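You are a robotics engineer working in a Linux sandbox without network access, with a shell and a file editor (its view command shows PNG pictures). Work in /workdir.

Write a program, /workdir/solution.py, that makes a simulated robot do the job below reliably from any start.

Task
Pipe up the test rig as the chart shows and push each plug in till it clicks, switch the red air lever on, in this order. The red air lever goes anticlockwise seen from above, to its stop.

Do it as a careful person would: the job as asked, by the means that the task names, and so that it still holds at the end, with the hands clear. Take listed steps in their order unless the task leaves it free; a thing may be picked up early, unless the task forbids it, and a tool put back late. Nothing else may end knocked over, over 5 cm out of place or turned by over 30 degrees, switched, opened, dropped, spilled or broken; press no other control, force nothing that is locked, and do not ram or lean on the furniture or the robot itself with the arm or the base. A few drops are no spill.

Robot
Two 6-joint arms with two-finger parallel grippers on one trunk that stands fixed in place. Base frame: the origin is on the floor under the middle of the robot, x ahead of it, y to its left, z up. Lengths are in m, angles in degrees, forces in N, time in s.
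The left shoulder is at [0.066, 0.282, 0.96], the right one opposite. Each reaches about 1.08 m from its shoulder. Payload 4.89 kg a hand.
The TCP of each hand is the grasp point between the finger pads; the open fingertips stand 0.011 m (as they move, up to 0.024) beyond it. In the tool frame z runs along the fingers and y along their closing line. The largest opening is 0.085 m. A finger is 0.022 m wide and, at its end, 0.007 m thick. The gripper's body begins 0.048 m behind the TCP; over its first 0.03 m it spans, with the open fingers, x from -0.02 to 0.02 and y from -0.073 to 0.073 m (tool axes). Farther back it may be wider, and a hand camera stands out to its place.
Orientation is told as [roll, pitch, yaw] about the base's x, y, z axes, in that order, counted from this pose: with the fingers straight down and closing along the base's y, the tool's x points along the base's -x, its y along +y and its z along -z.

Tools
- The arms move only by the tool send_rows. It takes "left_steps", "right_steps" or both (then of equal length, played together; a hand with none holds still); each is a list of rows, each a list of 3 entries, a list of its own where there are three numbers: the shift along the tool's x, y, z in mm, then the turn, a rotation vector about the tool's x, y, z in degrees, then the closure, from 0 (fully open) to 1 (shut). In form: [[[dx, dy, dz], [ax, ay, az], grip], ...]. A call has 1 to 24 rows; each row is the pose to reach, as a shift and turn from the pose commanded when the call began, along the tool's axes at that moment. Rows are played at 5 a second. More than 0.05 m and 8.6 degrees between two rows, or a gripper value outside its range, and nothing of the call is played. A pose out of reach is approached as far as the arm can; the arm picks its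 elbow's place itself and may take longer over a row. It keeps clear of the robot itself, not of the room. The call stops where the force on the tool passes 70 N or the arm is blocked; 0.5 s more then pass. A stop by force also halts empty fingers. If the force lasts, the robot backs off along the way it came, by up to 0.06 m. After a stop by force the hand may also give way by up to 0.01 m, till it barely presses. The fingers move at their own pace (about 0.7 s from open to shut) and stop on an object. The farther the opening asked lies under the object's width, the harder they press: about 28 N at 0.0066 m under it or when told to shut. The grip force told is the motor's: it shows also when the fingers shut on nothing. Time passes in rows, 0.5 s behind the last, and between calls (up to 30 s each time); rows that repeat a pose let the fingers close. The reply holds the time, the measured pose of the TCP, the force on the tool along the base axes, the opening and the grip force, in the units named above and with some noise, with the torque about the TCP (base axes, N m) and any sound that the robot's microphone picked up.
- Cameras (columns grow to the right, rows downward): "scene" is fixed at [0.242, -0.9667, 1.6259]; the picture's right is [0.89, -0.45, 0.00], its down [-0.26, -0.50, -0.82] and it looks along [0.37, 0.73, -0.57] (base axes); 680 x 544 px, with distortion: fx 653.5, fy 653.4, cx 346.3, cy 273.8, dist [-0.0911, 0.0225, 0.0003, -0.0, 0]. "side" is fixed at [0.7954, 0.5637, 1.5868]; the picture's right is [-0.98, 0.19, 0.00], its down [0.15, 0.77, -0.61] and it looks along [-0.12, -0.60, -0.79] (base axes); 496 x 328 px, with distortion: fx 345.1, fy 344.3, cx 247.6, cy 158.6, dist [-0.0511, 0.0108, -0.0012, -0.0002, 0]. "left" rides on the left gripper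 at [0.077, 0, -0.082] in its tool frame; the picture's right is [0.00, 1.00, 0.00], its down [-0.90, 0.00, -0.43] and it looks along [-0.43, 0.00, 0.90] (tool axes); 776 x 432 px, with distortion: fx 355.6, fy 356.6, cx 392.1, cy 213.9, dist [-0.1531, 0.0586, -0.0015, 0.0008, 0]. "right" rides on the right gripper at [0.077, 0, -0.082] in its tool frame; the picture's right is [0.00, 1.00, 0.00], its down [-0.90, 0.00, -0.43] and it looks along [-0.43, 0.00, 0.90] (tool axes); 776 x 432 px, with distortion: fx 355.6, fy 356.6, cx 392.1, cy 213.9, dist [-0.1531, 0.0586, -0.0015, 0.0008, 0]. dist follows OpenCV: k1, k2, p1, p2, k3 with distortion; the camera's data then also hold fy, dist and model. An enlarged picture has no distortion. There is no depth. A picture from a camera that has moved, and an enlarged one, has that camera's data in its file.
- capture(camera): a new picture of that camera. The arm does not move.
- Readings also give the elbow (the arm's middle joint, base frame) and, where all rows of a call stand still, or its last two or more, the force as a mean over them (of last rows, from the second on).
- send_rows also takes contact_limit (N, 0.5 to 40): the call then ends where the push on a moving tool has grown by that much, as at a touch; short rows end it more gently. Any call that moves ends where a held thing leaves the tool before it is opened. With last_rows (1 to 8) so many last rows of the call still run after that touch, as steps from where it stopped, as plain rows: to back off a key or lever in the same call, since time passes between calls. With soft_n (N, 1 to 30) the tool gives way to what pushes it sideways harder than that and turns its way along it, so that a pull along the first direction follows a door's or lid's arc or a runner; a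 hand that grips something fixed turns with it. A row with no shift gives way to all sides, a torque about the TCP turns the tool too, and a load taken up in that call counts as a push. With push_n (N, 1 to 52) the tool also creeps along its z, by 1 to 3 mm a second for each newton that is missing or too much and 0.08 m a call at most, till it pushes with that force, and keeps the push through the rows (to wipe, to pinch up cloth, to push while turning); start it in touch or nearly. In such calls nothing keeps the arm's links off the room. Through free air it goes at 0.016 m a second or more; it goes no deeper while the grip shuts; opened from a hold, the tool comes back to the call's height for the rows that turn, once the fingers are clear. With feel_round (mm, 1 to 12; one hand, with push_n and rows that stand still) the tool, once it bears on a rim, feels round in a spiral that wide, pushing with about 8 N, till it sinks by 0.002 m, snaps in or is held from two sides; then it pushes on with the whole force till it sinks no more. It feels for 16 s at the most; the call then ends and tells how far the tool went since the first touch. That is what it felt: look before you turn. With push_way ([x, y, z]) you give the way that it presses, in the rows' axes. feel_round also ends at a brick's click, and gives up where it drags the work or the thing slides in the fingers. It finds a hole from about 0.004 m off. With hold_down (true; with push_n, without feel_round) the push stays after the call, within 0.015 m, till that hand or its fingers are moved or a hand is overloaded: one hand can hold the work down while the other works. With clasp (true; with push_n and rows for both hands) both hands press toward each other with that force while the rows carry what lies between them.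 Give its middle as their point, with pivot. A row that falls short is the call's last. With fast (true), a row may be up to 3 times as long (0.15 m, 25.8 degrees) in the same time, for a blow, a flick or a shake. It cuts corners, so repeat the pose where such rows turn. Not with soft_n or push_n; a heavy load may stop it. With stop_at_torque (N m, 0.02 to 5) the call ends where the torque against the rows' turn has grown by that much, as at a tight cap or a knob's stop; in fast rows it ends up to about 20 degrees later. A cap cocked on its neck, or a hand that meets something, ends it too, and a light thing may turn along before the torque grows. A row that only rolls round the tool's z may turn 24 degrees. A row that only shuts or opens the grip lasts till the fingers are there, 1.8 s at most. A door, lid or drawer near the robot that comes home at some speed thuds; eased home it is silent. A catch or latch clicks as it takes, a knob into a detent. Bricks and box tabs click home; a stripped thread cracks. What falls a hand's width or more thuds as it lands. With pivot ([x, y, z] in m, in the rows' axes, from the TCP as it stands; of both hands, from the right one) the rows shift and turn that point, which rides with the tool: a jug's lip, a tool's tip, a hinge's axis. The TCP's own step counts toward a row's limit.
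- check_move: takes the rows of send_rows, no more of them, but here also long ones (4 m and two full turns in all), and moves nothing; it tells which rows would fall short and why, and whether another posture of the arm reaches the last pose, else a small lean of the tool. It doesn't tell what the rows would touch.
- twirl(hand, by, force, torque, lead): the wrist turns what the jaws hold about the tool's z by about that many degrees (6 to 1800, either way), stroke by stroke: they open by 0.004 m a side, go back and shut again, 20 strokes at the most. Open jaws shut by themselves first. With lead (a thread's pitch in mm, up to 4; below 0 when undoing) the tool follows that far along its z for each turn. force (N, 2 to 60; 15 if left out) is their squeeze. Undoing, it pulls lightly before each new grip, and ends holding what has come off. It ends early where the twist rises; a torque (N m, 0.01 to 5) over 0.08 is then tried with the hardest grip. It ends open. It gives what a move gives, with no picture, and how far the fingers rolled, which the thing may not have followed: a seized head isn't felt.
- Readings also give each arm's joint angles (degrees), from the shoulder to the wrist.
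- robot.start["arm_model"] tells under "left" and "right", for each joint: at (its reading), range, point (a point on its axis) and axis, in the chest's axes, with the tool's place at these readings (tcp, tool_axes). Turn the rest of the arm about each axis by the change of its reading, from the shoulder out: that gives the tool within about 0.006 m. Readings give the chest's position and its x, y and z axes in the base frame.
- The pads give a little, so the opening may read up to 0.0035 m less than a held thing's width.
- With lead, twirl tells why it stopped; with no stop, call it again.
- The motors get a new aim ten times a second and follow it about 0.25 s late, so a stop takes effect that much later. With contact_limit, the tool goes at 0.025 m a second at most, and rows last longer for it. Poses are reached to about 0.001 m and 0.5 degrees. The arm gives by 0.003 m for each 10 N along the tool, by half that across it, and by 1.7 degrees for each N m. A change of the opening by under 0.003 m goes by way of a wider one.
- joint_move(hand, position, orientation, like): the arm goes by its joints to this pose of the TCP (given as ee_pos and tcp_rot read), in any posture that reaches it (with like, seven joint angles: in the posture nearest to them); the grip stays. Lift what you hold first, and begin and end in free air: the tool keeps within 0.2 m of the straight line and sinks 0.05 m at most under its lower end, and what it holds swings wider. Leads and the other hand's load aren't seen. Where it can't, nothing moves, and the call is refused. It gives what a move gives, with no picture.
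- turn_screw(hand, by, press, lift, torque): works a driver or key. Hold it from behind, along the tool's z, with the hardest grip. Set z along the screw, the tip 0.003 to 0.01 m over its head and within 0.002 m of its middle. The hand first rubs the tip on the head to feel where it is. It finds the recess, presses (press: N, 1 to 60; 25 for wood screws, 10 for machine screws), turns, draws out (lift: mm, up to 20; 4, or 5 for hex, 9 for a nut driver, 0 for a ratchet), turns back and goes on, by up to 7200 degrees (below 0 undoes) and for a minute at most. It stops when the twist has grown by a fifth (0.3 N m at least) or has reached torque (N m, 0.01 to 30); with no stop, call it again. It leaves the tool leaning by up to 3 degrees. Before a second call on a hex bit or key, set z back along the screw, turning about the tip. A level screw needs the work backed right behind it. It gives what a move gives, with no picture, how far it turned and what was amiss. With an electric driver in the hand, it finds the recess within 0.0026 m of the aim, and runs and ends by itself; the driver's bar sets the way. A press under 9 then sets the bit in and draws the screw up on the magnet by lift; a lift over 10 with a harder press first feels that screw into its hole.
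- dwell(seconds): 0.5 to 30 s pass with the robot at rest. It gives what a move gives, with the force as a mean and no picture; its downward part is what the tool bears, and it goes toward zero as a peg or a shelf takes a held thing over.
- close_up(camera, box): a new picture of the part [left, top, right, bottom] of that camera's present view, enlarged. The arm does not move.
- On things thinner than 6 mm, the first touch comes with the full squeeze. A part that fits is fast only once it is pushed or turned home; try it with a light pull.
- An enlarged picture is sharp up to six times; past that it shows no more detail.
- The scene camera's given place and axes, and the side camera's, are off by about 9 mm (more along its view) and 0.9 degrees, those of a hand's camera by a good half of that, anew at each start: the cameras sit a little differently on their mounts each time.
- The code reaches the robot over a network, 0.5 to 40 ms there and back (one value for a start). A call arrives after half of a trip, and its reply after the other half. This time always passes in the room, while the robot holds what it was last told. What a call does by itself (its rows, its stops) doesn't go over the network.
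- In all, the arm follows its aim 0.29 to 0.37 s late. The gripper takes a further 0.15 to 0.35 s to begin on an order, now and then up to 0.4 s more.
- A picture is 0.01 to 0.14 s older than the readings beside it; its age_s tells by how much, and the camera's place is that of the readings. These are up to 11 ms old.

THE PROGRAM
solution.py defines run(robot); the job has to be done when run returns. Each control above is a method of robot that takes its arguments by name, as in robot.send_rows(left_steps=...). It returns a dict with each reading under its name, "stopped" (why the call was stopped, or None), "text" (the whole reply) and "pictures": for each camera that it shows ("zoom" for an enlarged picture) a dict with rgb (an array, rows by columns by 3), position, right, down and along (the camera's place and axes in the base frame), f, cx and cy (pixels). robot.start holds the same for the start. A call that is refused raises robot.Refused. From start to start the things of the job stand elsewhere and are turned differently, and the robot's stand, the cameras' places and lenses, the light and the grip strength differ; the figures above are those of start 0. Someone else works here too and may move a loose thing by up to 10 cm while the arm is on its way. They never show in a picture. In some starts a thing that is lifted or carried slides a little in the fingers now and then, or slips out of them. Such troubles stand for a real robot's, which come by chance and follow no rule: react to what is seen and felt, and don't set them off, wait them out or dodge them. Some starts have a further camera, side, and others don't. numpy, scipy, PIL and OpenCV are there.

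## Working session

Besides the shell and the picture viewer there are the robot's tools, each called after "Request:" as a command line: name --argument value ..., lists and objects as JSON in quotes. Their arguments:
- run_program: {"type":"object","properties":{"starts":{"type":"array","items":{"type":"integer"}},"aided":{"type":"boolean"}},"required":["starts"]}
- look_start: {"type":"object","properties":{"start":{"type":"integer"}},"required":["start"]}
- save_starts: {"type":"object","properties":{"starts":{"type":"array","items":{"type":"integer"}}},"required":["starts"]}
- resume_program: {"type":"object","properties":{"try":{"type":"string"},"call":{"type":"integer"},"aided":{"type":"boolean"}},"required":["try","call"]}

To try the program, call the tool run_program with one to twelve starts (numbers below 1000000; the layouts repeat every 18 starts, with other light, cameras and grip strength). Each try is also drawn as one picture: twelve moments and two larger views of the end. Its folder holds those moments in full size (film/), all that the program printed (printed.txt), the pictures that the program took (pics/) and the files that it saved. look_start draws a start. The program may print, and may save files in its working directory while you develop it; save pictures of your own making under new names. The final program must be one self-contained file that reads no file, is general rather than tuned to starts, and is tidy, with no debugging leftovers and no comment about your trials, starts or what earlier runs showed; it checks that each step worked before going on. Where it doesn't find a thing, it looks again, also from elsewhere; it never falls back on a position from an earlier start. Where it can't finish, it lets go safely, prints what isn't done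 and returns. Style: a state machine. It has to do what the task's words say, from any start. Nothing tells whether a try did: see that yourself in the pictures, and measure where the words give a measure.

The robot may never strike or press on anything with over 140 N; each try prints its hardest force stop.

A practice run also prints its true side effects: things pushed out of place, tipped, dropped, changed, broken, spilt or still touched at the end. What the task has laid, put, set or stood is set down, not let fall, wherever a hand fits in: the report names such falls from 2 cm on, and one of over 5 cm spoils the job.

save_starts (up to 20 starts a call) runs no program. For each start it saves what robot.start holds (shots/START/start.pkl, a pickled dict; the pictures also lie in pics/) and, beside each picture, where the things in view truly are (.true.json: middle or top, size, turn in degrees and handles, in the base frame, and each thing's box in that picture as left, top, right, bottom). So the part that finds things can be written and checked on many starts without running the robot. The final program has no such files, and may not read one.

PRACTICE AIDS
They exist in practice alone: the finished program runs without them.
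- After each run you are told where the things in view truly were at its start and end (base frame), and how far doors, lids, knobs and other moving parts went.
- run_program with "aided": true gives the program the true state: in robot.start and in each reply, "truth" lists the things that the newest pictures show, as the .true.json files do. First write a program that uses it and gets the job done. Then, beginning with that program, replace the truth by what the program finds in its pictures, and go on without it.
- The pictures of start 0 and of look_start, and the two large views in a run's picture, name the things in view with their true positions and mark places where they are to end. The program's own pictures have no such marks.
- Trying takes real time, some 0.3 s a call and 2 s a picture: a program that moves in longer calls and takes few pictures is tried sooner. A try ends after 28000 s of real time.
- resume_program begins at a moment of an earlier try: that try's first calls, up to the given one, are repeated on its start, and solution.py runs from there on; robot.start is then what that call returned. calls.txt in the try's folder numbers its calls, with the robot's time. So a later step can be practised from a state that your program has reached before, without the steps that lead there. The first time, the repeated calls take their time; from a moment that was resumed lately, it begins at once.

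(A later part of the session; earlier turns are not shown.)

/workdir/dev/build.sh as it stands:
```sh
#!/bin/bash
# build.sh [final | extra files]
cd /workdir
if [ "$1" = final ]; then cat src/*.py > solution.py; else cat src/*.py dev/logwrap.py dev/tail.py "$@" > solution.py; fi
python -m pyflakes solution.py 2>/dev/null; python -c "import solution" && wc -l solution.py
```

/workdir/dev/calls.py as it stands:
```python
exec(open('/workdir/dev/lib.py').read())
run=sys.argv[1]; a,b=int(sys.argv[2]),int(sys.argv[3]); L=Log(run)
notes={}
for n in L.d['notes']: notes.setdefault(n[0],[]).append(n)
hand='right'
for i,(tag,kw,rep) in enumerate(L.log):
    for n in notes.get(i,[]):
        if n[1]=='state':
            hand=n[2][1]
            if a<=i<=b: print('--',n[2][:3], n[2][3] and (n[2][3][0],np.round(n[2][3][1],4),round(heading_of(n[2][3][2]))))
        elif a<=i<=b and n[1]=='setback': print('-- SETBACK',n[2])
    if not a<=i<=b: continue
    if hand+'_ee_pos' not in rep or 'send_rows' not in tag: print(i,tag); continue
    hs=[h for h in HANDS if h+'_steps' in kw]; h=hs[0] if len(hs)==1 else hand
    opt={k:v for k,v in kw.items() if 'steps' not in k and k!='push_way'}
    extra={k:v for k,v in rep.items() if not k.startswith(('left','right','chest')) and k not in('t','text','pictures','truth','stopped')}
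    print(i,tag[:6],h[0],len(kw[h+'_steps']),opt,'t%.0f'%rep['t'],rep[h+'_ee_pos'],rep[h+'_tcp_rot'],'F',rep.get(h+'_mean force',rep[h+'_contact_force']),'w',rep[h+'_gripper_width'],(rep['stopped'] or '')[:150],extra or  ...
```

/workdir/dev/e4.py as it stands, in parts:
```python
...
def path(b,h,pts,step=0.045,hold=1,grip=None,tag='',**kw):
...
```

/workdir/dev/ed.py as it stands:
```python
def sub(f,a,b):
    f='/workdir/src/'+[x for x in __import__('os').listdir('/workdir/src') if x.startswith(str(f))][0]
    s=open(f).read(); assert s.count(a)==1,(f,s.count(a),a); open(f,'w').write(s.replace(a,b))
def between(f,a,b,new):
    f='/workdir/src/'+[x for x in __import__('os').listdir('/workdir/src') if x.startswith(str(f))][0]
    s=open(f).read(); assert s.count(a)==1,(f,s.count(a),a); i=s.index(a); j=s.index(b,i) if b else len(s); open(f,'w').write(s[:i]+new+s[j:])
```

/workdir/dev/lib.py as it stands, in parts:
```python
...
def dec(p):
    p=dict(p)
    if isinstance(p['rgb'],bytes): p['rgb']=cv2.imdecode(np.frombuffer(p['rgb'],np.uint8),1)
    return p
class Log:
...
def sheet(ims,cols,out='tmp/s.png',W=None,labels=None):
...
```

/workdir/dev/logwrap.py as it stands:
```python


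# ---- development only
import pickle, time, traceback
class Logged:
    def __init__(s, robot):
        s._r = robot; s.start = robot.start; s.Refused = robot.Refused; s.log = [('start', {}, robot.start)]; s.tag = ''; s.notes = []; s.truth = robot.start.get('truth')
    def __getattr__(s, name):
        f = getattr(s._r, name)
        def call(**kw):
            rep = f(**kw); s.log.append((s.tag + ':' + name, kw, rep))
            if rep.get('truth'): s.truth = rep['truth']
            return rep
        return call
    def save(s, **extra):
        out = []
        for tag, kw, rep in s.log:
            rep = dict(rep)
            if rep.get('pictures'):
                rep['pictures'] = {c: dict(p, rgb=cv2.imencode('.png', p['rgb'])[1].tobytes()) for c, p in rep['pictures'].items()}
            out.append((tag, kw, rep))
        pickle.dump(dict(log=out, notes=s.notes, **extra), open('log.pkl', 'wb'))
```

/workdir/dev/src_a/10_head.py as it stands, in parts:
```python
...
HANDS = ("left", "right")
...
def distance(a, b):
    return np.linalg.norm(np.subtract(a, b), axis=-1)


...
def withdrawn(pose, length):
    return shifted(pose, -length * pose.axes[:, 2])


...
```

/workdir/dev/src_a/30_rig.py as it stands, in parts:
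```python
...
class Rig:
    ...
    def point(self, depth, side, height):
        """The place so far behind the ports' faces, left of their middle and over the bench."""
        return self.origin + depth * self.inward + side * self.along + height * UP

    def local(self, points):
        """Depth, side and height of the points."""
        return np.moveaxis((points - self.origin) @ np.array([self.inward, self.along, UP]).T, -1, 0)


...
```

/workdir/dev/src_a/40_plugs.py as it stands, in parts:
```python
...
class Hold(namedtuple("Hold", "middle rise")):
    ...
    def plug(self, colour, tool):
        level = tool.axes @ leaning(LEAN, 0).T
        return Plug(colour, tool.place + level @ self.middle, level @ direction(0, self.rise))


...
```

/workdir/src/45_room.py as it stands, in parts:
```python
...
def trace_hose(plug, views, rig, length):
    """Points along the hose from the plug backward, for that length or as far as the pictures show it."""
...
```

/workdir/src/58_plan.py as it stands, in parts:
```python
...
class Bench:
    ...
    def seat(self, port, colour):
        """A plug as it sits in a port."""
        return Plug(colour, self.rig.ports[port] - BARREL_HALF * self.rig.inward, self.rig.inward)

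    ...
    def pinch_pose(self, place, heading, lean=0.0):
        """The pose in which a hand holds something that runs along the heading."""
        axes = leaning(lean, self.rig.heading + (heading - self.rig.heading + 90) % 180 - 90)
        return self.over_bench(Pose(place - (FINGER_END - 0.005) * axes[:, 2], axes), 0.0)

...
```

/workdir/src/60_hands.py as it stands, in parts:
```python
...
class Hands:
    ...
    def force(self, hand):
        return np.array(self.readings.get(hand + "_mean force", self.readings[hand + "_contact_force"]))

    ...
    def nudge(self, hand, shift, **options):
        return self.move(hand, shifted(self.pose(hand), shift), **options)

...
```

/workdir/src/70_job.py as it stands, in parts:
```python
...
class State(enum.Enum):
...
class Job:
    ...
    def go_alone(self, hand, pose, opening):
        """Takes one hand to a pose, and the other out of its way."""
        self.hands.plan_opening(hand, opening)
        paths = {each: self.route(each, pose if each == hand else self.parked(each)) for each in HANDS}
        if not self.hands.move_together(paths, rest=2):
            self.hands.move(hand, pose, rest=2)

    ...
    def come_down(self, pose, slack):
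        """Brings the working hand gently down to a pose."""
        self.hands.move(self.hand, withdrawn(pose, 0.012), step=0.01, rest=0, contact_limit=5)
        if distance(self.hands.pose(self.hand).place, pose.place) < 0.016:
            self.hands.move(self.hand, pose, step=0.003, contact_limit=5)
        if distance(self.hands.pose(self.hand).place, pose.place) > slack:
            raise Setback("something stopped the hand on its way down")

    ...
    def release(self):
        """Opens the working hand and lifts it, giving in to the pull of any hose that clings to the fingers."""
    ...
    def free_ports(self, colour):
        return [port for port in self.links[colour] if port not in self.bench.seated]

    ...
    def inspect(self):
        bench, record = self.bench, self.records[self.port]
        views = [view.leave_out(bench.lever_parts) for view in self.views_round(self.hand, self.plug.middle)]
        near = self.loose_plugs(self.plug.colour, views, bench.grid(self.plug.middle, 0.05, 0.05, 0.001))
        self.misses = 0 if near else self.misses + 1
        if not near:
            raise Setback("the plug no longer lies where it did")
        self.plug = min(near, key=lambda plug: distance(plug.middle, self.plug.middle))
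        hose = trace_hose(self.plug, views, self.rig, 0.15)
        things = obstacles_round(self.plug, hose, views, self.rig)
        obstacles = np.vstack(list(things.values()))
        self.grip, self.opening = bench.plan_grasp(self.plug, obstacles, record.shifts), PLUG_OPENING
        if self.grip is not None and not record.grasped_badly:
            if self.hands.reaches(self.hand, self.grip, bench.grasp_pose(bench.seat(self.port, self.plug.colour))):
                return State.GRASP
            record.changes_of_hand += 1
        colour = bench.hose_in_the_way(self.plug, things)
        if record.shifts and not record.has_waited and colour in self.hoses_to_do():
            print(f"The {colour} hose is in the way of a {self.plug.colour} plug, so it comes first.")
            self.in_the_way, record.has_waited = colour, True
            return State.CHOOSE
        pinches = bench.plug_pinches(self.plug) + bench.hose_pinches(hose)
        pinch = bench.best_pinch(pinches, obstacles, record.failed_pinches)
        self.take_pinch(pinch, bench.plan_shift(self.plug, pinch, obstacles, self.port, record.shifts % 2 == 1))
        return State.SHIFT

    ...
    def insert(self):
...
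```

Request:
resume_program --try "013_start128" --call 560 --aided false

```text
start 128: the program ran to its end; ended at 1255 s after 176 calls; force stops 0; side effects: none; picture: runs/014_start128/film.png
truly, at the start (base frame, m): yellow hose middle [0.767, 0.224, 0.743]; yellow plug middle [0.864, 0.296, 0.746], turned -81.0 degrees; yellow plug middle [0.881, 0.187, 0.746], turned -81.0 degrees; red hose middle [0.671, 0.028, 0.743]; red plug middle [0.766, 0.101, 0.746], turned -80.0 degrees; red plug middle [0.786, -0.007, 0.746], turned -80.0 degrees; black hose middle [0.619, -0.102, 0.744]; black plug middle [0.715, -0.029, 0.747], turned -77.0 degrees; black plug middle [0.734, -0.139, 0.746], turned -81.0 degrees; blue hose middle [0.624, -0.097, 0.745]; blue plug middle [0.745, -0.078, 0.746], turned -109.0 degrees; blue plug middle [0.707, -0.183, 0.746], turned -106.0 degrees; green hose middle [0.677, -0.31, 0.743]; green plug middle [0.796, -0.296, 0.746], turned -111.0 degrees; green plug middle [0.758, -0.399, 0.746], turned -111.0 degrees; red air lever middle [0.88, 0.246, 0.798], turned to 0.0 degrees (shut 0.0, open 90.0)
truly, at the end (base frame, m): yellow hose middle [0.776, 0.025, 0.78]; yellow plug middle [0.862, 0.126, 0.78], turned -90.0 degrees; yellow plug middle [0.863, -0.054, 0.78], turned -90.0 degrees; red hose middle [0.758, 0.028, 0.761]; red plug middle [0.863, 0.074, 0.78], turned -90.0 degrees; red plug middle [0.863, -0.018, 0.78], turned -90.0 degrees; black hose middle [0.779, -0.182, 0.772]; black plug middle [0.863, -0.162, 0.78], turned 90.0 degrees; black plug middle [0.863, -0.24, 0.78], turned 90.0 degrees; blue hose middle [0.767, -0.219, 0.764]; blue plug middle [0.863, -0.126, 0.78],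 turned -89.0 degrees; blue plug middle [0.862, -0.321, 0.78], turned -90.0 degrees; green hose middle [0.785, -0.232, 0.759]; green plug middle [0.862, -0.091, 0.78], turned -88.0 degrees; green plug middle [0.863, -0.369, 0.78], turned -90.0 degrees; red air lever middle [0.854, 0.22, 0.798], turned to 90.0 degrees (shut 0.0, open 90.0)
truly, parts that move: red air lever turns from 0 (shut) to 90 (open) degrees: 0 at the start, 0 to 90 on the way, 90 at the end
A blue plug clicked into port 4.
The black plug has come out of port 3.
Shifting a black plug to a free place.
Shifting a black plug to a free place.
Could not draw a badly lying plug to a free place: something stopped the hand on its way down.
Shifting a black plug to a free place.
Could not draw a badly lying plug to a free place: the fingers missed it.
Shifting a black plug to a free place.
A black plug clicked into port 3.
The air lever has turned by 91 degrees to its stop.
Done: the rig is piped up and the air is on.
real 456 sim 1255.4
```

Request:
resume_program --try "013_start128" --call 639 --aided false

```text
start 128: the program ran to its end; ended at 1414 s after 198 calls; force stops 0; side effects: none; picture: runs/015_start128/film.png
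truly, at the start (base frame, m): yellow hose middle [0.767, 0.224, 0.743]; yellow plug middle [0.864, 0.296, 0.746], turned -81.0 degrees; yellow plug middle [0.881, 0.187, 0.746], turned -81.0 degrees; red hose middle [0.671, 0.028, 0.743]; red plug middle [0.766, 0.101, 0.746], turned -80.0 degrees; red plug middle [0.786, -0.007, 0.746], turned -80.0 degrees; black hose middle [0.619, -0.102, 0.744]; black plug middle [0.715, -0.029, 0.747], turned -77.0 degrees; black plug middle [0.734, -0.139, 0.746], turned -81.0 degrees; blue hose middle [0.624, -0.097, 0.745]; blue plug middle [0.745, -0.078, 0.746], turned -109.0 degrees; blue plug middle [0.707, -0.183, 0.746], turned -106.0 degrees; green hose middle [0.677, -0.31, 0.743]; green plug middle [0.796, -0.296, 0.746], turned -111.0 degrees; green plug middle [0.758, -0.399, 0.746], turned -111.0 degrees; red air lever middle [0.88, 0.246, 0.798], turned to 0.0 degrees (shut 0.0, open 90.0)
truly, at the end (base frame, m): yellow hose middle [0.776, 0.025, 0.78]; yellow plug middle [0.862, 0.126, 0.78], turned -90.0 degrees; yellow plug middle [0.863, -0.054, 0.78], turned -90.0 degrees; red hose middle [0.758, 0.028, 0.761]; red plug middle [0.863, 0.074, 0.78], turned -90.0 degrees; red plug middle [0.863, -0.018, 0.78], turned -90.0 degrees; black hose middle [0.783, -0.174, 0.762]; black plug middle [0.863, -0.162, 0.78], turned 90.0 degrees; black plug middle [0.863, -0.24, 0.78], turned 90.0 degrees; blue hose middle [0.768, -0.22, 0.759]; blue plug middle [0.863, -0.126, 0.78], turned -90.0 degrees; blue plug middle [0.862, -0.321, 0.78], turned -89.0 degrees; green hose middle [0.801, -0.211, 0.76]; green plug middle [0.863, -0.09, 0.78], turned -90.0 degrees; green plug middle [0.861, -0.368, 0.78],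 turned -92.0 degrees; red air lever middle [0.854, 0.22, 0.798], turned to 90.0 degrees (shut 0.0, open 90.0)
truly, parts that move: red air lever turns from 0 (shut) to 90 (open) degrees: 0 at the start, 0 to 90 on the way, 90 at the end
Could not bring it before its port: its hose caught on something.
Could not bring it before its port: its hose caught on something.
A green plug clicked into port 5.
The blue plug has come out of port 4.
The black plug has come out of port 3.
Shifting a black plug to a free place.
A black plug clicked into port 3.
Shifting a blue plug to a free place.
A blue plug clicked into port 4.
The air lever has turned by 90 degrees to its stop.
Done: the rig is piped up and the air is on.
real 568 sim 1414.3
```

```bash
cd /workdir && cat > dev/pops.py <<'E'
exec(open('/workdir/dev/lib.py').read())
for run in sys.argv[1:]:
    L=Log(run)
    for i,(tag,kw,rep) in enumerate(L.log):
        if 'send_rows' not in tag: continue
        F=max(np.linalg.norm(rep[h+'_contact_force']) for h in HANDS)
        if 'pop' in str(rep.get('heard')) or (F>12 and not tag.startswith(('INSERT','SWITCH','RESEAT'))): print(run,i,tag,round(F,1),rep.get('heard'))
E
python dev/pops.py 014_start128 015_start128; python dev/calls.py 014_start128 0 36 | cut -c1-170 | grep -v capture
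```

```text
015_start128 62 CARRY:send_rows 1.1 pop
0 start
-- ['SURVEY', 'right', None] None
-- ['LET_GO', 'right', None] None
3 LET_GO r 6 {'contact_limit': 4} t937 [0.8007, -0.1139, 0.769] [-0.4, -25.7, 44.6] F [2.5, 1.4, 2.3] w 0.0021  
4 LET_GO r 1 {} t938 [0.8003, -0.1148, 0.7679] [0.1, -25.5, 44.4] F [0.63, 0.33, 0.34] w 0.021  
5 LET_GO r 5 {'contact_limit': 5} t943 [0.7725, -0.1424, 0.8497] [0.1, -25.5, 44.4] F [-0.3, 0.8, -0.2] w 0.021  
-- ['CHOOSE', 'right', None] None
6 CHOOSE r 12 {} t946 [0.7064, -0.3181, 1.0527] [-0.3, 0.0, 0.3] F [-0.44, -0.26, 0.24] w 0.0852  
-- ['INSPECT', 'right', 4] ('blue', array([ 0.7741, -0.1101,  0.7458]), 53)
9 INSPEC r 12 {} t950 [0.7466, -0.0713, 0.904] [0.2, -3.1, -55.1] F [0.2, 0.03, 0.13] w 0.0852  
11 INSPEC r 19 {} t954 [0.7465, -0.1505, 0.9049] [0.1, -3.1, 55.0] F [0.14, -0.02, 0.09] w 0.0852  
13 INSPEC r 12 {} t957 [0.7716, -0.1103, 0.9108] [-0.3, 13.0, -0.1] F [-0.27, 0.1, 0.06] w 0.0852  
15 INSPECT:check_move
-- ['GRASP', 'right', 4] ('blue', array([ 0.7744, -0.1106,  0.7464]), 53)
16 GRASP: r 14 {} t962 [0.7481, -0.1454, 0.8636] [0.2, -19.9, 52.4] F [0.32, 0.01, -0.12] w 0.0208  
17 GRASP: r 2 {} t964 [0.7559, -0.1365, 0.8339] [0.2, -20.0, 52.9] F [-0.9, -0.5, 0.6] w 0.0208  
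19 GRASP: r 6 {'contact_limit': 5} t967 [0.765, -0.1226, 0.7782] [-0.1, -20.0, 52.7] F [0.3, 0.2, 0.0] w 0.0208  
20 GRASP: r 5 {'contact_limit': 5} t968 [0.7676, -0.1178, 0.7669] [-0.1, -20.0, 52.7] F [0.2, 0.7, -0.3] w 0.0208  
21 GRASP: r 1 {} t970 [0.7676, -0.1178, 0.7669] [-0.1, -20.0, 52.7] F [-0.12, 0.07, 0.09] w 0.013  
22 GRASP:close_up
-- ['CARRY', 'right', 4] ('blue', array([ 0.7744, -0.1106,  0.7464]), 53)
23 CARRY: r 16 {'contact_limit': 5} t975 [0.7679, -0.1282, 0.8147] [0.0, -20.5, -0.2] F [-0.2, 1.0, -0.7] w 0.013  
-- ['INSERT', 'right', 4] ('blue', array([ 0.7744, -0.1106,  0.7464]), 53)
24 INSERT:close_up
25 INSERT r 9 {'contact_limit': 6} t979 [0.8249, -0.124, 0.8006] [0.0, -20.5, -0.1] F [0.0, 1.2, 0.0] w 0.013  
26 INSERT r 4 {'contact_limit': 6} t981 [0.832, -0.1266, 0.8003] [0.0, -20.5, -0.1] F [0.5, 0.8, 0.4] w 0.013  
27 INSERT r 3 {'contact_limit': 6} t982 [0.8352, -0.126, 0.8008] [0.2, -20.1, -0.2] F [0.5, 0.0, -1.0] w 0.013  
28 INSERT r 5 {'contact_limit': 6} t984 [0.8437, -0.1263, 0.7994] [-0.1, -20.3, 0.3] F [-0.4, -0.6, 0.2] w 0.013 stopped in row 5 (right hand): the force on the tool chan
29 INSERT r 8 {'contact_limit': 30} t986 [0.8502, -0.1263, 0.8003] [-0.2, -19.4, 0.3] F [-20.4, -1.2, 2.4] w 0.013  {'heard': 'snap'}
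30 INSERT r 4 {} t988 [0.8499, -0.1264, 0.8] [-0.1, -20.1, 0.3] F [-4.4, 0.1, 2.0] w 0.013  
31 INSERT r 1 {} t990 [0.8499, -0.1264, 0.8] [-0.1, -20.1, 0.3] F [-0.24, -0.02, 0.17] w 0.0206  
32 INSERT r 5 {'contact_limit': 5} t994 [0.8195, -0.1268, 0.8837] [-0.1, -20.0, 0.3] F [-0.7, 0.2, 0.5] w 0.0206  
-- ['CHOOSE', 'right', 4] ('blue', array([ 0.7744, -0.1106,  0.7464]), 53)
-- ['VERIFY', 'right', 4] ('blue', array([ 0.7744, -0.1106,  0.7464]), 53)
33 VERIFY r 13 {} t997 [0.8442, -0.2815, 0.9387] [-0.1, 9.6, 0.2] F [-0.7, 0.4, 0.5] w 0.0851  
36 VERIFY r 9 {} t1000 [0.8172, -0.3018, 0.9293] [0.0, -2.9, 29.8] F [-0.17, -0.22, 0.16] w 0.0851  
```

```bash
cd /workdir && python dev/calls.py 015_start128 10 84 | cut -c1-150 | grep -vE "capture|INSPEC|close_up"
```

```text
-- ['GRASP', 'right', 5] ('green', array([ 0.8591, -0.0899,  0.7801]), -1)
13 GRASP: r 9 {} t1078 [0.8157, -0.0892, 0.8969] [0.0, -20.1, -1.2] F [0.0, -0.19, -0.11] w 0.021  
14 GRASP: r 2 {} t1080 [0.8253, -0.089, 0.8655] [-0.1, -20.0, -1.2] F [0.5, -0.3, 0.2] w 0.021  
16 GRASP: r 6 {'contact_limit': 5} t1083 [0.8446, -0.0916, 0.8145] [0.0, -20.0, -1.2] F [0.2, 0.4, -0.1] w 0.021  
17 GRASP: r 6 {'contact_limit': 5} t1085 [0.8489, -0.0893, 0.7994] [0.0, -20.0, -1.2] F [0.6, 0.3, 0.4] w 0.021  
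18 GRASP: r 1 {} t1086 [0.8489, -0.0893, 0.7994] [-0.1, -20.0, -1.2] F [0.13, 0.05, -0.12] w 0.0126  
-- ['CARRY', 'right', 5] ('green', array([ 0.8591, -0.0899,  0.7801]), -1)
20 CARRY: r 10 {'contact_limit': 5} t1088 [0.8476, -0.0894, 0.7996] [-0.1, -19.9, -1.2] F [-2.9, -0.3, 0.5] w 0.0126 stopped in row 2 (right hand): th
-- SETBACK its hose caught on something
-- ['LET_GO', 'right', 5] ('green', array([ 0.8591, -0.0899,  0.7801]), -1)
21 LET_GO r 8 {'contact_limit': 4} t1089 [0.8476, -0.0894, 0.7995] [-0.1, -20.1, -1.2] F [0.1, 1.2, 0.9] w 0.0126 stopped in row 3 (right hand): the f
22 LET_GO r 1 {} t1090 [0.8486, -0.0896, 0.7993] [-0.1, -20.1, -1.2] F [-0.03, 0.1, 0.0] w 0.0204  
23 LET_GO r 5 {'contact_limit': 5} t1094 [0.8175, -0.0866, 0.8824] [-0.1, -20.1, -1.2] F [0.3, 0.2, -0.2] w 0.0204  
-- ['CHOOSE', 'right', 5] ('green', array([ 0.8591, -0.0899,  0.7801]), -1)
24 CHOOSE r 11 {} t1097 [0.7061, -0.3233, 1.0544] [0.0, 0.1, -0.2] F [-0.58, -0.08, 0.08] w 0.0852  
-- ['GRASP', 'right', 5] ('green', array([ 0.8582, -0.0902,  0.78  ]), -1)
34 GRASP: r 9 {} t1112 [0.8147, -0.0893, 0.8963] [-0.1, -20.0, -1.1] F [0.14, 0.16, 0.24] w 0.021  
35 GRASP: r 2 {} t1114 [0.8261, -0.0887, 0.8685] [-0.1, -20.0, -1.6] F [-0.3, 0.1, -0.6] w 0.021  
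37 GRASP: r 6 {'contact_limit': 5} t1117 [0.8426, -0.0928, 0.8119] [-0.1, -20.0, -1.1] F [0.4, 0.7, -0.2] w 0.021  
38 GRASP: r 6 {'contact_limit': 5} t1119 [0.8492, -0.0889, 0.8006] [0.3, -20.1, -1.6] F [-0.1, 0.1, 0.0] w 0.021  
39 GRASP: r 1 {} t1120 [0.8491, -0.0889, 0.8005] [0.2, -20.0, -1.5] F [-0.14, 0.2, -0.13] w 0.0127  
-- ['CARRY', 'right', 5] ('green', array([ 0.8582, -0.0902,  0.78  ]), -1)
41 CARRY: r 10 {'contact_limit': 7} t1122 [0.8461, -0.089, 0.8008] [0.2, -19.7, -1.6] F [-8.2, -0.9, 2.0] w 0.0127 stopped in row 2 (right hand): the 
-- SETBACK its hose caught on something
-- ['LET_GO', 'right', 5] ('green', array([ 0.8582, -0.0902,  0.78  ]), -1)
42 LET_GO r 9 {'contact_limit': 4} t1123 [0.8467, -0.0892, 0.7997] [0.3, -19.9, -1.5] F [-3.7, 0.8, -0.4] w 0.0127 stopped in row 3 (right hand): the 
43 LET_GO r 1 {} t1125 [0.848, -0.0887, 0.8007] [0.3, -19.9, -1.5] F [-0.49, 0.14, 0.05] w 0.0204  
44 LET_GO r 5 {'contact_limit': 5} t1129 [0.8155, -0.0869, 0.8862] [0.3, -19.9, -1.5] F [-1.0, -0.2, 0.4] w 0.0204  
-- ['CHOOSE', 'right', 5] ('green', array([ 0.8582, -0.0902,  0.78  ]), -1)
45 CHOOSE r 11 {} t1132 [0.703, -0.3231, 1.0504] [-0.2, -0.2, -0.2] F [-0.46, -0.5, 0.09] w 0.0852  
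-- ['GRASP', 'right', 5] ('green', array([ 0.8556, -0.0895,  0.7792]), -2)
55 GRASP: r 9 {} t1147 [0.8113, -0.0868, 0.8957] [0.1, -20.1, -1.4] F [-0.12, 0.21, -0.09] w 0.0208  
56 GRASP: r 2 {} t1148 [0.8216, -0.0878, 0.8646] [0.1, -19.9, -1.9] F [-0.6, -1.1, -0.1] w 0.0208  
58 GRASP: r 6 {'contact_limit': 5} t1151 [0.8425, -0.0929, 0.8125] [0.1, -19.9, -1.9] F [-0.6, -1.0, -0.5] w 0.0208  
59 GRASP: r 6 {'contact_limit': 5} t1153 [0.8443, -0.0881, 0.7994] [-0.1, -20.4, -1.3] F [0.0, 0.6, 1.0] w 0.0208  
60 GRASP: r 1 {} t1155 [0.8442, -0.0884, 0.7993] [-0.5, -20.2, -1.2] F [-0.34, -0.63, 0.0] w 0.0128  
-- ['CARRY', 'right', 5] ('green', array([ 0.8556, -0.0895,  0.7792]), -2)
62 CARRY: r 10 {'contact_limit': 9} t1160 [0.7676, -0.0894, 0.8155] [0.5, -18.1, -0.2] F [0.4, -1.0, -0.2] w 0.0128  {'heard': 'pop'}
-- ['INSERT', 'right', 5] ('green', array([ 0.8556, -0.0895,  0.7792]), -2)
64 INSERT r 9 {'contact_limit': 6} t1164 [0.8222, -0.0897, 0.8005] [-0.2, -19.4, 0.0] F [0.3, 0.1, 0.9] w 0.0128  
65 INSERT r 4 {'contact_limit': 6} t1166 [0.8309, -0.0901, 0.7998] [-0.2, -19.4, 0.0] F [0.4, -0.4, -0.1] w 0.0128  
66 INSERT r 3 {'contact_limit': 6} t1167 [0.8332, -0.0896, 0.8009] [-0.2, -19.4, 0.0] F [-0.9, 0.3, -0.5] w 0.0128  
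67 INSERT r 5 {'contact_limit': 6} t1168 [0.8425, -0.0898, 0.8009] [0.3, -19.3, -0.1] F [-3.6, 0.0, 1.4] w 0.0128  
68 INSERT r 7 {'contact_limit': 30} t1171 [0.8492, -0.0898, 0.801] [0.1, -18.6, -0.1] F [-19.9, -2.7, 2.4] w 0.0128  {'heard': 'snap'}
69 INSERT r 3 {} t1172 [0.849, -0.0899, 0.8006] [0.3, -19.4, -0.1] F [-0.8, -0.4, -1.4] w 0.0128  
70 INSERT r 1 {} t1173 [0.849, -0.0899, 0.8006] [0.3, -19.4, -0.1] F [-0.21, -0.1, -0.17] w 0.0202  
71 INSERT r 5 {'contact_limit': 5} t1178 [0.8215, -0.0911, 0.886] [0.3, -19.4, -0.1] F [0.3, -0.1, -0.1] w 0.0202  
-- ['CHOOSE', 'right', 5] ('green', array([ 0.8556, -0.0895,  0.7792]), -2)
-- ['VERIFY', 'right', 5] ('green', array([ 0.8556, -0.0895,  0.7792]), -2)
72 VERIFY r 13 {} t1180 [0.8453, -0.281, 0.938] [0.1, 10.0, 0.1] F [-0.6, -0.5, 0.6] w 0.0848  
75 VERIFY r 9 {} t1183 [0.8168, -0.3026, 0.9294] [0.0, -2.5, 30.1] F [-0.02, -0.26, -0.34] w 0.0848  
-- ['CHOOSE', 'right', 5] ('green', array([ 0.8556, -0.0895,  0.7792]), -2)
78 CHOOSE r 9 {} t1187 [0.7065, -0.3211, 1.0494] [0.0, -0.4, -0.2] F [-0.52, -0.26, 0.18] w 0.0848  
```

```bash
cd /workdir && python - <<'E'
exec(open('/workdir/dev/lib.py').read())
ims=[];labs=[]
for run in ('014_start128','015_start128'):
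    L=Log(run); it=[it for it in L.items if it['tag']=='INSPECT'][2]; im=dec(it['pic'])['rgb']
    ims.append(im[:,60:716]*(200/np.percentile(im,85))); labs.append(f"{run} call {it['i']}")
sheet(ims,2,labels=labs)
E
```

```text
(no output)
```

View /workdir/tmp/s.png

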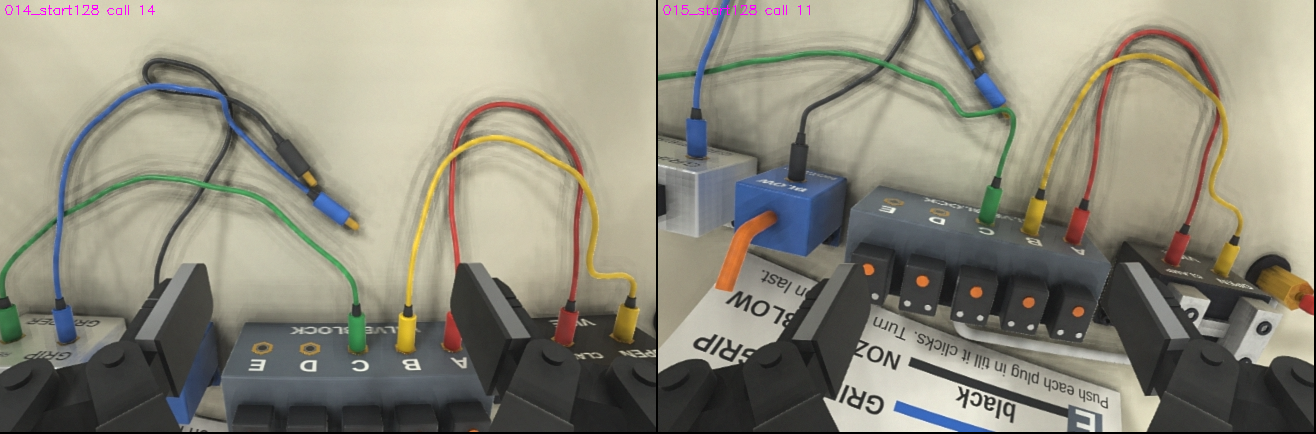

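```bash
cd /workdir && python - <<'E'
import sys; sys.path.insert(0,'dev')
from ed import *
sub(70,'''        hose = trace_hose(self.plug, views, self.rig, 0.15)
''','''        for port in self.free_ports(self.plug.colour):
            if distance(self.plug.middle, bench.seat(port, self.plug.colour).middle) < 0.008:
                self.port = port
                return State.RESEAT
        hose = trace_hose(self.plug, views, self.rig, 0.15)
''')
E
cat > dev/inject2.py <<'E'
def dev_setup(job):
    done=set(); H=job.hands; ch=job.choose
    def once(k):
        if len(job.bench.seated)==k and k not in done: done.add(k); print('INJECT',k); return True
    def choose():
        begun=[c for c in job.links if len(job.free_ports(c))==1]
        if begun and (once(1) or once(7)): job.out_of_sight=begun[0]; return State.HAUL
        full=[c for c in job.links if not job.free_ports(c)]
        if full and once(2):
            rig=job.rig; side=rig.local(rig.ports[job.links[full[0]]].mean(0))[1]; job.hand='right' if side<0.07 else 'left'
            g=job.bench.pinch_pose(rig.point(-0.075,side,0.012),rig.heading,25); job.grip=g
            job.go_alone(job.hand,withdrawn(g,0.08),0.021); job.come_down(g,0.02)
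            print('dragged to a stop',not H.nudge(job.hand,-0.15*rig.inward,step=0.01,rest=0,contact_limit=5),H.force(job.hand))
            job.release(); print('released',H.force(job.hand),H.heard)
        if once(10): job.bench.seated.pop(5); return ch()
        return ch()
    job.choose=choose
E
dev/build.sh dev/inject2.py
```

```text
1641 solution.py
```

Request:
run_program --starts '[22,39,42,48]' --aided true

```text
start 22: the program ran to its end; ended at 813 s after 421 calls; force stops 0; side effects: none; picture: runs/016_start22/film.png
truly, at the start (base frame, m): yellow hose middle [0.688, 0.292, 0.743]; yellow plug middle [0.786, 0.362, 0.746], turned -82.0 degrees; yellow plug middle [0.802, 0.253, 0.746], turned -82.0 degrees; red hose middle [0.64, 0.086, 0.744]; red plug middle [0.726, 0.166, 0.746], turned -75.0 degrees; red plug middle [0.758, 0.072, 0.746], turned -72.0 degrees; black hose middle [0.708, 0.072, 0.743]; black plug middle [0.828, 0.087, 0.746], turned -110.0 degrees; black plug middle [0.788, -0.015, 0.746], turned -106.0 degrees; blue hose middle [0.59, -0.21, 0.742]; blue plug middle [0.685, -0.136, 0.746], turned -79.0 degrees; blue plug middle [0.706, -0.243, 0.746], turned -79.0 degrees; green hose middle [0.642, -0.345, 0.743]; green plug middle [0.754, -0.301, 0.746], turned -96.0 degrees; green plug middle [0.743, -0.411, 0.746], turned -96.0 degrees; red air lever middle [0.88, 0.296, 0.798], turned to 0.0 degrees (shut 0.0, open 90.0)
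truly, at the end (base frame, m): yellow hose middle [0.763, 0.083, 0.763]; yellow plug middle [0.863, 0.176, 0.78], turned -90.0 degrees; yellow plug middle [0.863, -0.004, 0.78], turned -90.0 degrees; red hose middle [0.758, 0.08, 0.759]; red plug middle [0.863, 0.124, 0.78], turned -90.0 degrees; red plug middle [0.863, 0.032, 0.78], turned -90.0 degrees; black hose middle [0.758, -0.15, 0.76]; black plug middle [0.863, -0.112, 0.78], turned -90.0 degrees; black plug middle [0.863, -0.19, 0.78], turned -90.0 degrees; blue hose middle [0.764, -0.173, 0.759]; blue plug middle [0.863, -0.077, 0.78], turned -88.0 degrees; blue plug middle [0.862, -0.27, 0.78], turned -92.0 degrees; green hose middle [0.783, -0.179, 0.77]; green plug middle [0.863, -0.04, 0.78], turned -90.0 degrees; green plug middle [0.863, -0.319, 0.78], turned -91.0 degrees; red air lever middle [0.854, 0.27, 0.798], turned to 90.0 degrees (shut 0.0, open 90.0)
truly, parts that move: red air lever turns from 0 (shut) to 90 (open) degrees: 0 at the start, 0 to 90 on the way, 90 at the end
The chart joins these ports, counted from the right: {'red': [7, 8], 'yellow': [6, 9], 'green': [0, 5], 'blue': [1, 4], 'black': [2, 3]}
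A blue plug clicked into port 4.
INJECT 1
Following the blue hose from its seated plug to draw it in.
A blue plug clicked into port 1.
INJECT 2
dragged to a stop True [ 2.6 -0.3  0.6]
released [ 0.5  0.4 -0.1] {'snap'}
A black plug clicked into port 2.
Could not bring it before its port: it slipped out.
A black plug clicked into port 3.
A red plug clicked into port 8.
A red plug clicked into port 7.
A yellow plug clicked into port 6.
INJECT 7
Following the yellow hose from its seated plug to draw it in.
Shifting a yellow plug to a free place.
A yellow plug clicked into port 9.
A green plug clicked into port 5.
A green plug clicked into port 0.
INJECT 10
Pushing the green plug in port 5 home again.
The air lever has turned by 91 degrees to its stop.
Done: the rig is piped up and the air is on.
real 943 sim 813.1

start 39: the program ran to its end; ended at 793 s after 404 calls; force stops 0; side effects: none; picture: runs/016_start39/film.png
truly, at the start (base frame, m): yellow hose middle [0.724, 0.279, 0.743]; yellow plug middle [0.824, 0.348, 0.746], turned -83.0 degrees; yellow plug middle [0.838, 0.238, 0.746], turned -83.0 degrees; red hose middle [0.713, 0.026, 0.743]; red plug middle [0.827, 0.062, 0.746], turned -100.0 degrees; red plug middle [0.81, -0.046, 0.746], turned -99.0 degrees; black hose middle [0.645, 0.059, 0.744]; black plug middle [0.745, 0.126, 0.746], turned -83.0 degrees; black plug middle [0.758, 0.018, 0.746], turned -83.0 degrees; blue hose middle [0.557, -0.109, 0.739]; blue plug middle [0.673, -0.08, 0.746], turned -103.0 degrees; blue plug middle [0.649, -0.187, 0.746], turned -103.0 degrees; green hose middle [0.668, -0.414, 0.743]; green plug middle [0.752, -0.327, 0.746], turned -71.0 degrees; green plug middle [0.787, -0.431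, 0.746], turned -71.0 degrees; red air lever middle [0.88, 0.296, 0.798], turned to 0.0 degrees (shut 0.0, open 90.0)
truly, at the end (base frame, m): yellow hose middle [0.762, 0.084, 0.762]; yellow plug middle [0.863, 0.176, 0.78], turned -90.0 degrees; yellow plug middle [0.863, -0.004, 0.78], turned -90.0 degrees; red hose middle [0.758, 0.08, 0.758]; red plug middle [0.863, 0.124, 0.779], turned -90.0 degrees; red plug middle [0.863, 0.032, 0.78], turned -90.0 degrees; black hose middle [0.757, -0.151, 0.758]; black plug middle [0.863, -0.113, 0.779], turned -88.0 degrees; black plug middle [0.863, -0.19, 0.78], turned -91.0 degrees; blue hose middle [0.765, -0.174, 0.762]; blue plug middle [0.863, -0.076, 0.78], turned -90.0 degrees; blue plug middle [0.863, -0.271, 0.78], turned -90.0 degrees; green hose middle [0.783, -0.178, 0.77]; green plug middle [0.863, -0.04, 0.78], turned -90.0 degrees; green plug middle [0.863, -0.319, 0.78], turned -90.0 degrees; red air lever middle [0.854, 0.27, 0.798], turned to 90.0 degrees (shut 0.0, open 90.0)
truly, parts that move: red air lever turns from 0 (shut) to 90 (open) degrees: 0 at the start, 0 to 90 on the way, 90 at the end
The chart joins these ports, counted from the right: {'red': [7, 8], 'yellow': [6, 9], 'green': [0, 5], 'blue': [1, 4], 'black': [2, 3]}
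A black plug clicked into port 2.
INJECT 1
Following the black hose from its seated plug to draw it in.
A black plug clicked into port 3.
INJECT 2
dragged to a stop True [3.3 0.5 1.3]
released [-0.1  0.7  0.4] {'snap'}
A red plug clicked into port 8.
A red plug clicked into port 7.
A blue plug clicked into port 1.
A blue plug clicked into port 4.
A yellow plug clicked into port 6.
INJECT 7
Following the yellow hose from its seated plug to draw it in.
A yellow plug clicked into port 9.
A green plug clicked into port 5.
A green plug clicked into port 0.
INJECT 10
Pushing the green plug in port 5 home again.
Could not push home a plug that stands out: something stopped the hand on its way down.
Pushing the green plug in port 5 home again.
Could not push home a plug that stands out: something stopped the hand on its way down.
Pushing the green plug in port 5 home again.
The air lever has turned by 91 degrees to its stop.
Done: the rig is piped up and the air is on.
real 888 sim 793.2

start 42: the program ran to its end; ended at 770 s after 401 calls; force stops 0; side effects: none; picture: runs/016_start42/film.png
truly, at the start (base frame, m): yellow hose middle [0.656, 0.329, 0.743]; yellow plug middle [0.776, 0.316, 0.746], turned -123.0 degrees; yellow plug middle [0.716, 0.224, 0.746], turned -123.0 degrees; red hose middle [0.698, 0.108, 0.743]; red plug middle [0.793, 0.181, 0.746], turned -80.0 degrees; red plug middle [0.813, 0.072, 0.746], turned -80.0 degrees; black hose middle [0.6, 0.082, 0.743]; black plug middle [0.708, 0.134, 0.747], turned -93.0 degrees; black plug middle [0.706, 0.024, 0.746], turned -91.0 degrees; blue hose middle [0.625, -0.108, 0.743]; blue plug middle [0.725, -0.042, 0.746], turned -84.0 degrees; blue plug middle [0.737, -0.152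, 0.746], turned -84.0 degrees; green hose middle [0.586, -0.256, 0.742]; green plug middle [0.69, -0.197, 0.746], turned -87.0 degrees; green plug middle [0.695, -0.306, 0.746], turned -87.0 degrees; red air lever middle [0.88, 0.296, 0.798], turned to 0.0 degrees (shut 0.0, open 90.0)
truly, at the end (base frame, m): yellow hose middle [0.762, 0.085, 0.763]; yellow plug middle [0.863, 0.176, 0.779], turned -90.0 degrees; yellow plug middle [0.863, -0.004, 0.78], turned -90.0 degrees; red hose middle [0.758, 0.081, 0.76]; red plug middle [0.863, 0.124, 0.78], turned -90.0 degrees; red plug middle [0.863, 0.032, 0.78], turned -90.0 degrees; black hose middle [0.758, -0.152, 0.761]; black plug middle [0.863, -0.112, 0.78], turned -90.0 degrees; black plug middle [0.863, -0.19, 0.78], turned -90.0 degrees; blue hose middle [0.766, -0.175, 0.759]; blue plug middle [0.863, -0.076, 0.78], turned -90.0 degrees; blue plug middle [0.863, -0.271, 0.78], turned -90.0 degrees; green hose middle [0.784, -0.177, 0.77]; green plug middle [0.863, -0.04, 0.78], turned -90.0 degrees; green plug middle [0.863, -0.319, 0.78], turned -90.0 degrees; red air lever middle [0.854, 0.27, 0.798], turned to 90.0 degrees (shut 0.0, open 90.0)
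truly, parts that move: red air lever turns from 0 (shut) to 90 (open) degrees: 0 at the start, 0 to 90 on the way, 90 at the end
The chart joins these ports, counted from the right: {'red': [7, 8], 'yellow': [6, 9], 'green': [0, 5], 'blue': [1, 4], 'black': [2, 3]}
A blue plug clicked into port 1.
INJECT 1
Following the blue hose from its seated plug to draw it in.
Shifting a blue plug to a free place.
A blue plug clicked into port 4.
INJECT 2
dragged to a stop False [ 0.2  0.2 -0.5]
released [0.1 0.5 0.4] {'snap'}
A black plug clicked into port 2.
A black plug clicked into port 3.
A red plug clicked into port 7.
A red plug clicked into port 8.
A green plug clicked into port 5.
INJECT 7
Following the green hose from its seated plug to draw it in.
A green plug clicked into port 0.
A yellow plug clicked into port 6.
A yellow plug clicked into port 9.
INJECT 10
Pushing the green plug in port 5 home again.
The air lever has turned by 91 degrees to its stop.
Done: the rig is piped up and the air is on.
real 872 sim 769.8

start 48: the program ran to its end; ended at 752 s after 393 calls; force stops 0; side effects: none; picture: runs/016_start48/film.png
truly, at the start (base frame, m): yellow hose middle [0.759, 0.334, 0.743]; yellow plug middle [0.879, 0.322, 0.746], turned -123.0 degrees; yellow plug middle [0.82, 0.23, 0.746], turned -123.0 degrees; red hose middle [0.687, 0.063, 0.743]; red plug middle [0.793, 0.069, 0.746], turned -102.0 degrees; red plug middle [0.77, -0.038, 0.746], turned -102.0 degrees; black hose middle [0.571, 0.017, 0.741]; black plug middle [0.671, 0.084, 0.747], turned -83.0 degrees; black plug middle [0.684, -0.025, 0.746], turned -83.0 degrees; blue hose middle [0.69, -0.181, 0.743]; blue plug middle [0.796, -0.124, 0.746], turned -89.0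 degrees; blue plug middle [0.798, -0.234, 0.746], turned -89.0 degrees; green hose middle [0.579, -0.229, 0.741]; green plug middle [0.7, -0.22, 0.747], turned -111.0 degrees; green plug middle [0.655, -0.322, 0.746], turned -114.0 degrees; red air lever middle [0.88, 0.296, 0.798], turned to 0.0 degrees (shut 0.0, open 90.0)
truly, at the end (base frame, m): yellow hose middle [0.762, 0.085, 0.763]; yellow plug middle [0.863, 0.176, 0.78], turned -90.0 degrees; yellow plug middle [0.863, -0.004, 0.78], turned -90.0 degrees; red hose middle [0.762, 0.105, 0.762]; red plug middle [0.863, 0.124, 0.78], turned -90.0 degrees; red plug middle [0.863, 0.032, 0.78], turned -89.0 degrees; black hose middle [0.758, -0.15, 0.76]; black plug middle [0.863, -0.112, 0.779], turned -90.0 degrees; black plug middle [0.863, -0.19, 0.78], turned -90.0 degrees; blue hose middle [0.765, -0.173, 0.759]; blue plug middle [0.863, -0.076, 0.78], turned -89.0 degrees; blue plug middle [0.863, -0.271, 0.78], turned -90.0 degrees; green hose middle [0.783, -0.177, 0.769]; green plug middle [0.863, -0.04, 0.78], turned -90.0 degrees; green plug middle [0.863, -0.319, 0.779], turned -90.0 degrees; red air lever middle [0.854, 0.27, 0.798], turned to 90.0 degrees (shut 0.0, open 90.0)
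truly, parts that move: red air lever turns from 0 (shut) to 90 (open) degrees: 0 at the start, 0 to 90 on the way, 90 at the end
The chart joins these ports, counted from the right: {'red': [7, 8], 'yellow': [6, 9], 'green': [0, 5], 'blue': [1, 4], 'black': [2, 3]}
A blue plug clicked into port 4.
INJECT 1
Following the blue hose from its seated plug to draw it in.
Could not draw in a hose whose loose plug is out of sight: the fingers missed it.
A blue plug clicked into port 1.
INJECT 2
dragged to a stop False [-0.1 -0.4 -0.1]
released [-0.1 -0.8 -0.4] {'snap'}
A black plug clicked into port 2.
A black plug clicked into port 3.
A red plug clicked into port 8.
A red plug clicked into port 7.
Shifting a green plug to a free place.
A green plug clicked into port 5.
INJECT 7
Following the green hose from its seated plug to draw it in.
A green plug clicked into port 0.
A yellow plug clicked into port 6.
A yellow plug clicked into port 9.
INJECT 10
Pushing the green plug in port 5 home again.
The air lever has turned by 91 degrees to its stop.
Done: the rig is piped up and the air is on.
real 847 sim 751.8
```

```bash
cd /workdir; ls; ls dev src; cat dev/build.sh; wc -l src/*.py solution.py
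```

```text
dev
pics
runs
shots
solution.py
src
start0
tmp
dev:
base.py
build.sh
calls.py
chartlib.py
costs.py
e1.py
e2.py
e3.py
e4.py
e5.py
ed.py
final_a.txt
fitlib.py
held.py
heldlib.py
holds.py
inject.py
inject2.py
insp.py
lib.py
lint.py
logwrap.py
mkresume.py
offline.py
pics.py
plans.py
plans2.py
pops.py
regress.py
resume.py
roomlib.py
sheet.py
showcases.py
src_a
states.py
tail.py
track.py
vis1.py

src:
10_head.py
20_view.py
30_rig.py
40_plugs.py
45_room.py
50_chart.py
55_lever.py
58_plan.py
60_hands.py
70_job.py
#!/bin/bash
# build.sh [final | extra files]
cd /workdir
if [ "$1" = final ]; then cat src/*.py > solution.py; else cat src/*.py dev/logwrap.py dev/tail.py "$@" > solution.py; fi
python -m pyflakes solution.py 2>/dev/null; python -c "import solution" && wc -l solution.py
   140 src/10_head.py
    91 src/20_view.py
   158 src/30_rig.py
   191 src/40_plugs.py
    48 src/45_room.py
   101 src/50_chart.py
    37 src/55_lever.py
   169 src/58_plan.py
   110 src/60_hands.py
   530 src/70_job.py
  1641 solution.py
  3216 total
```

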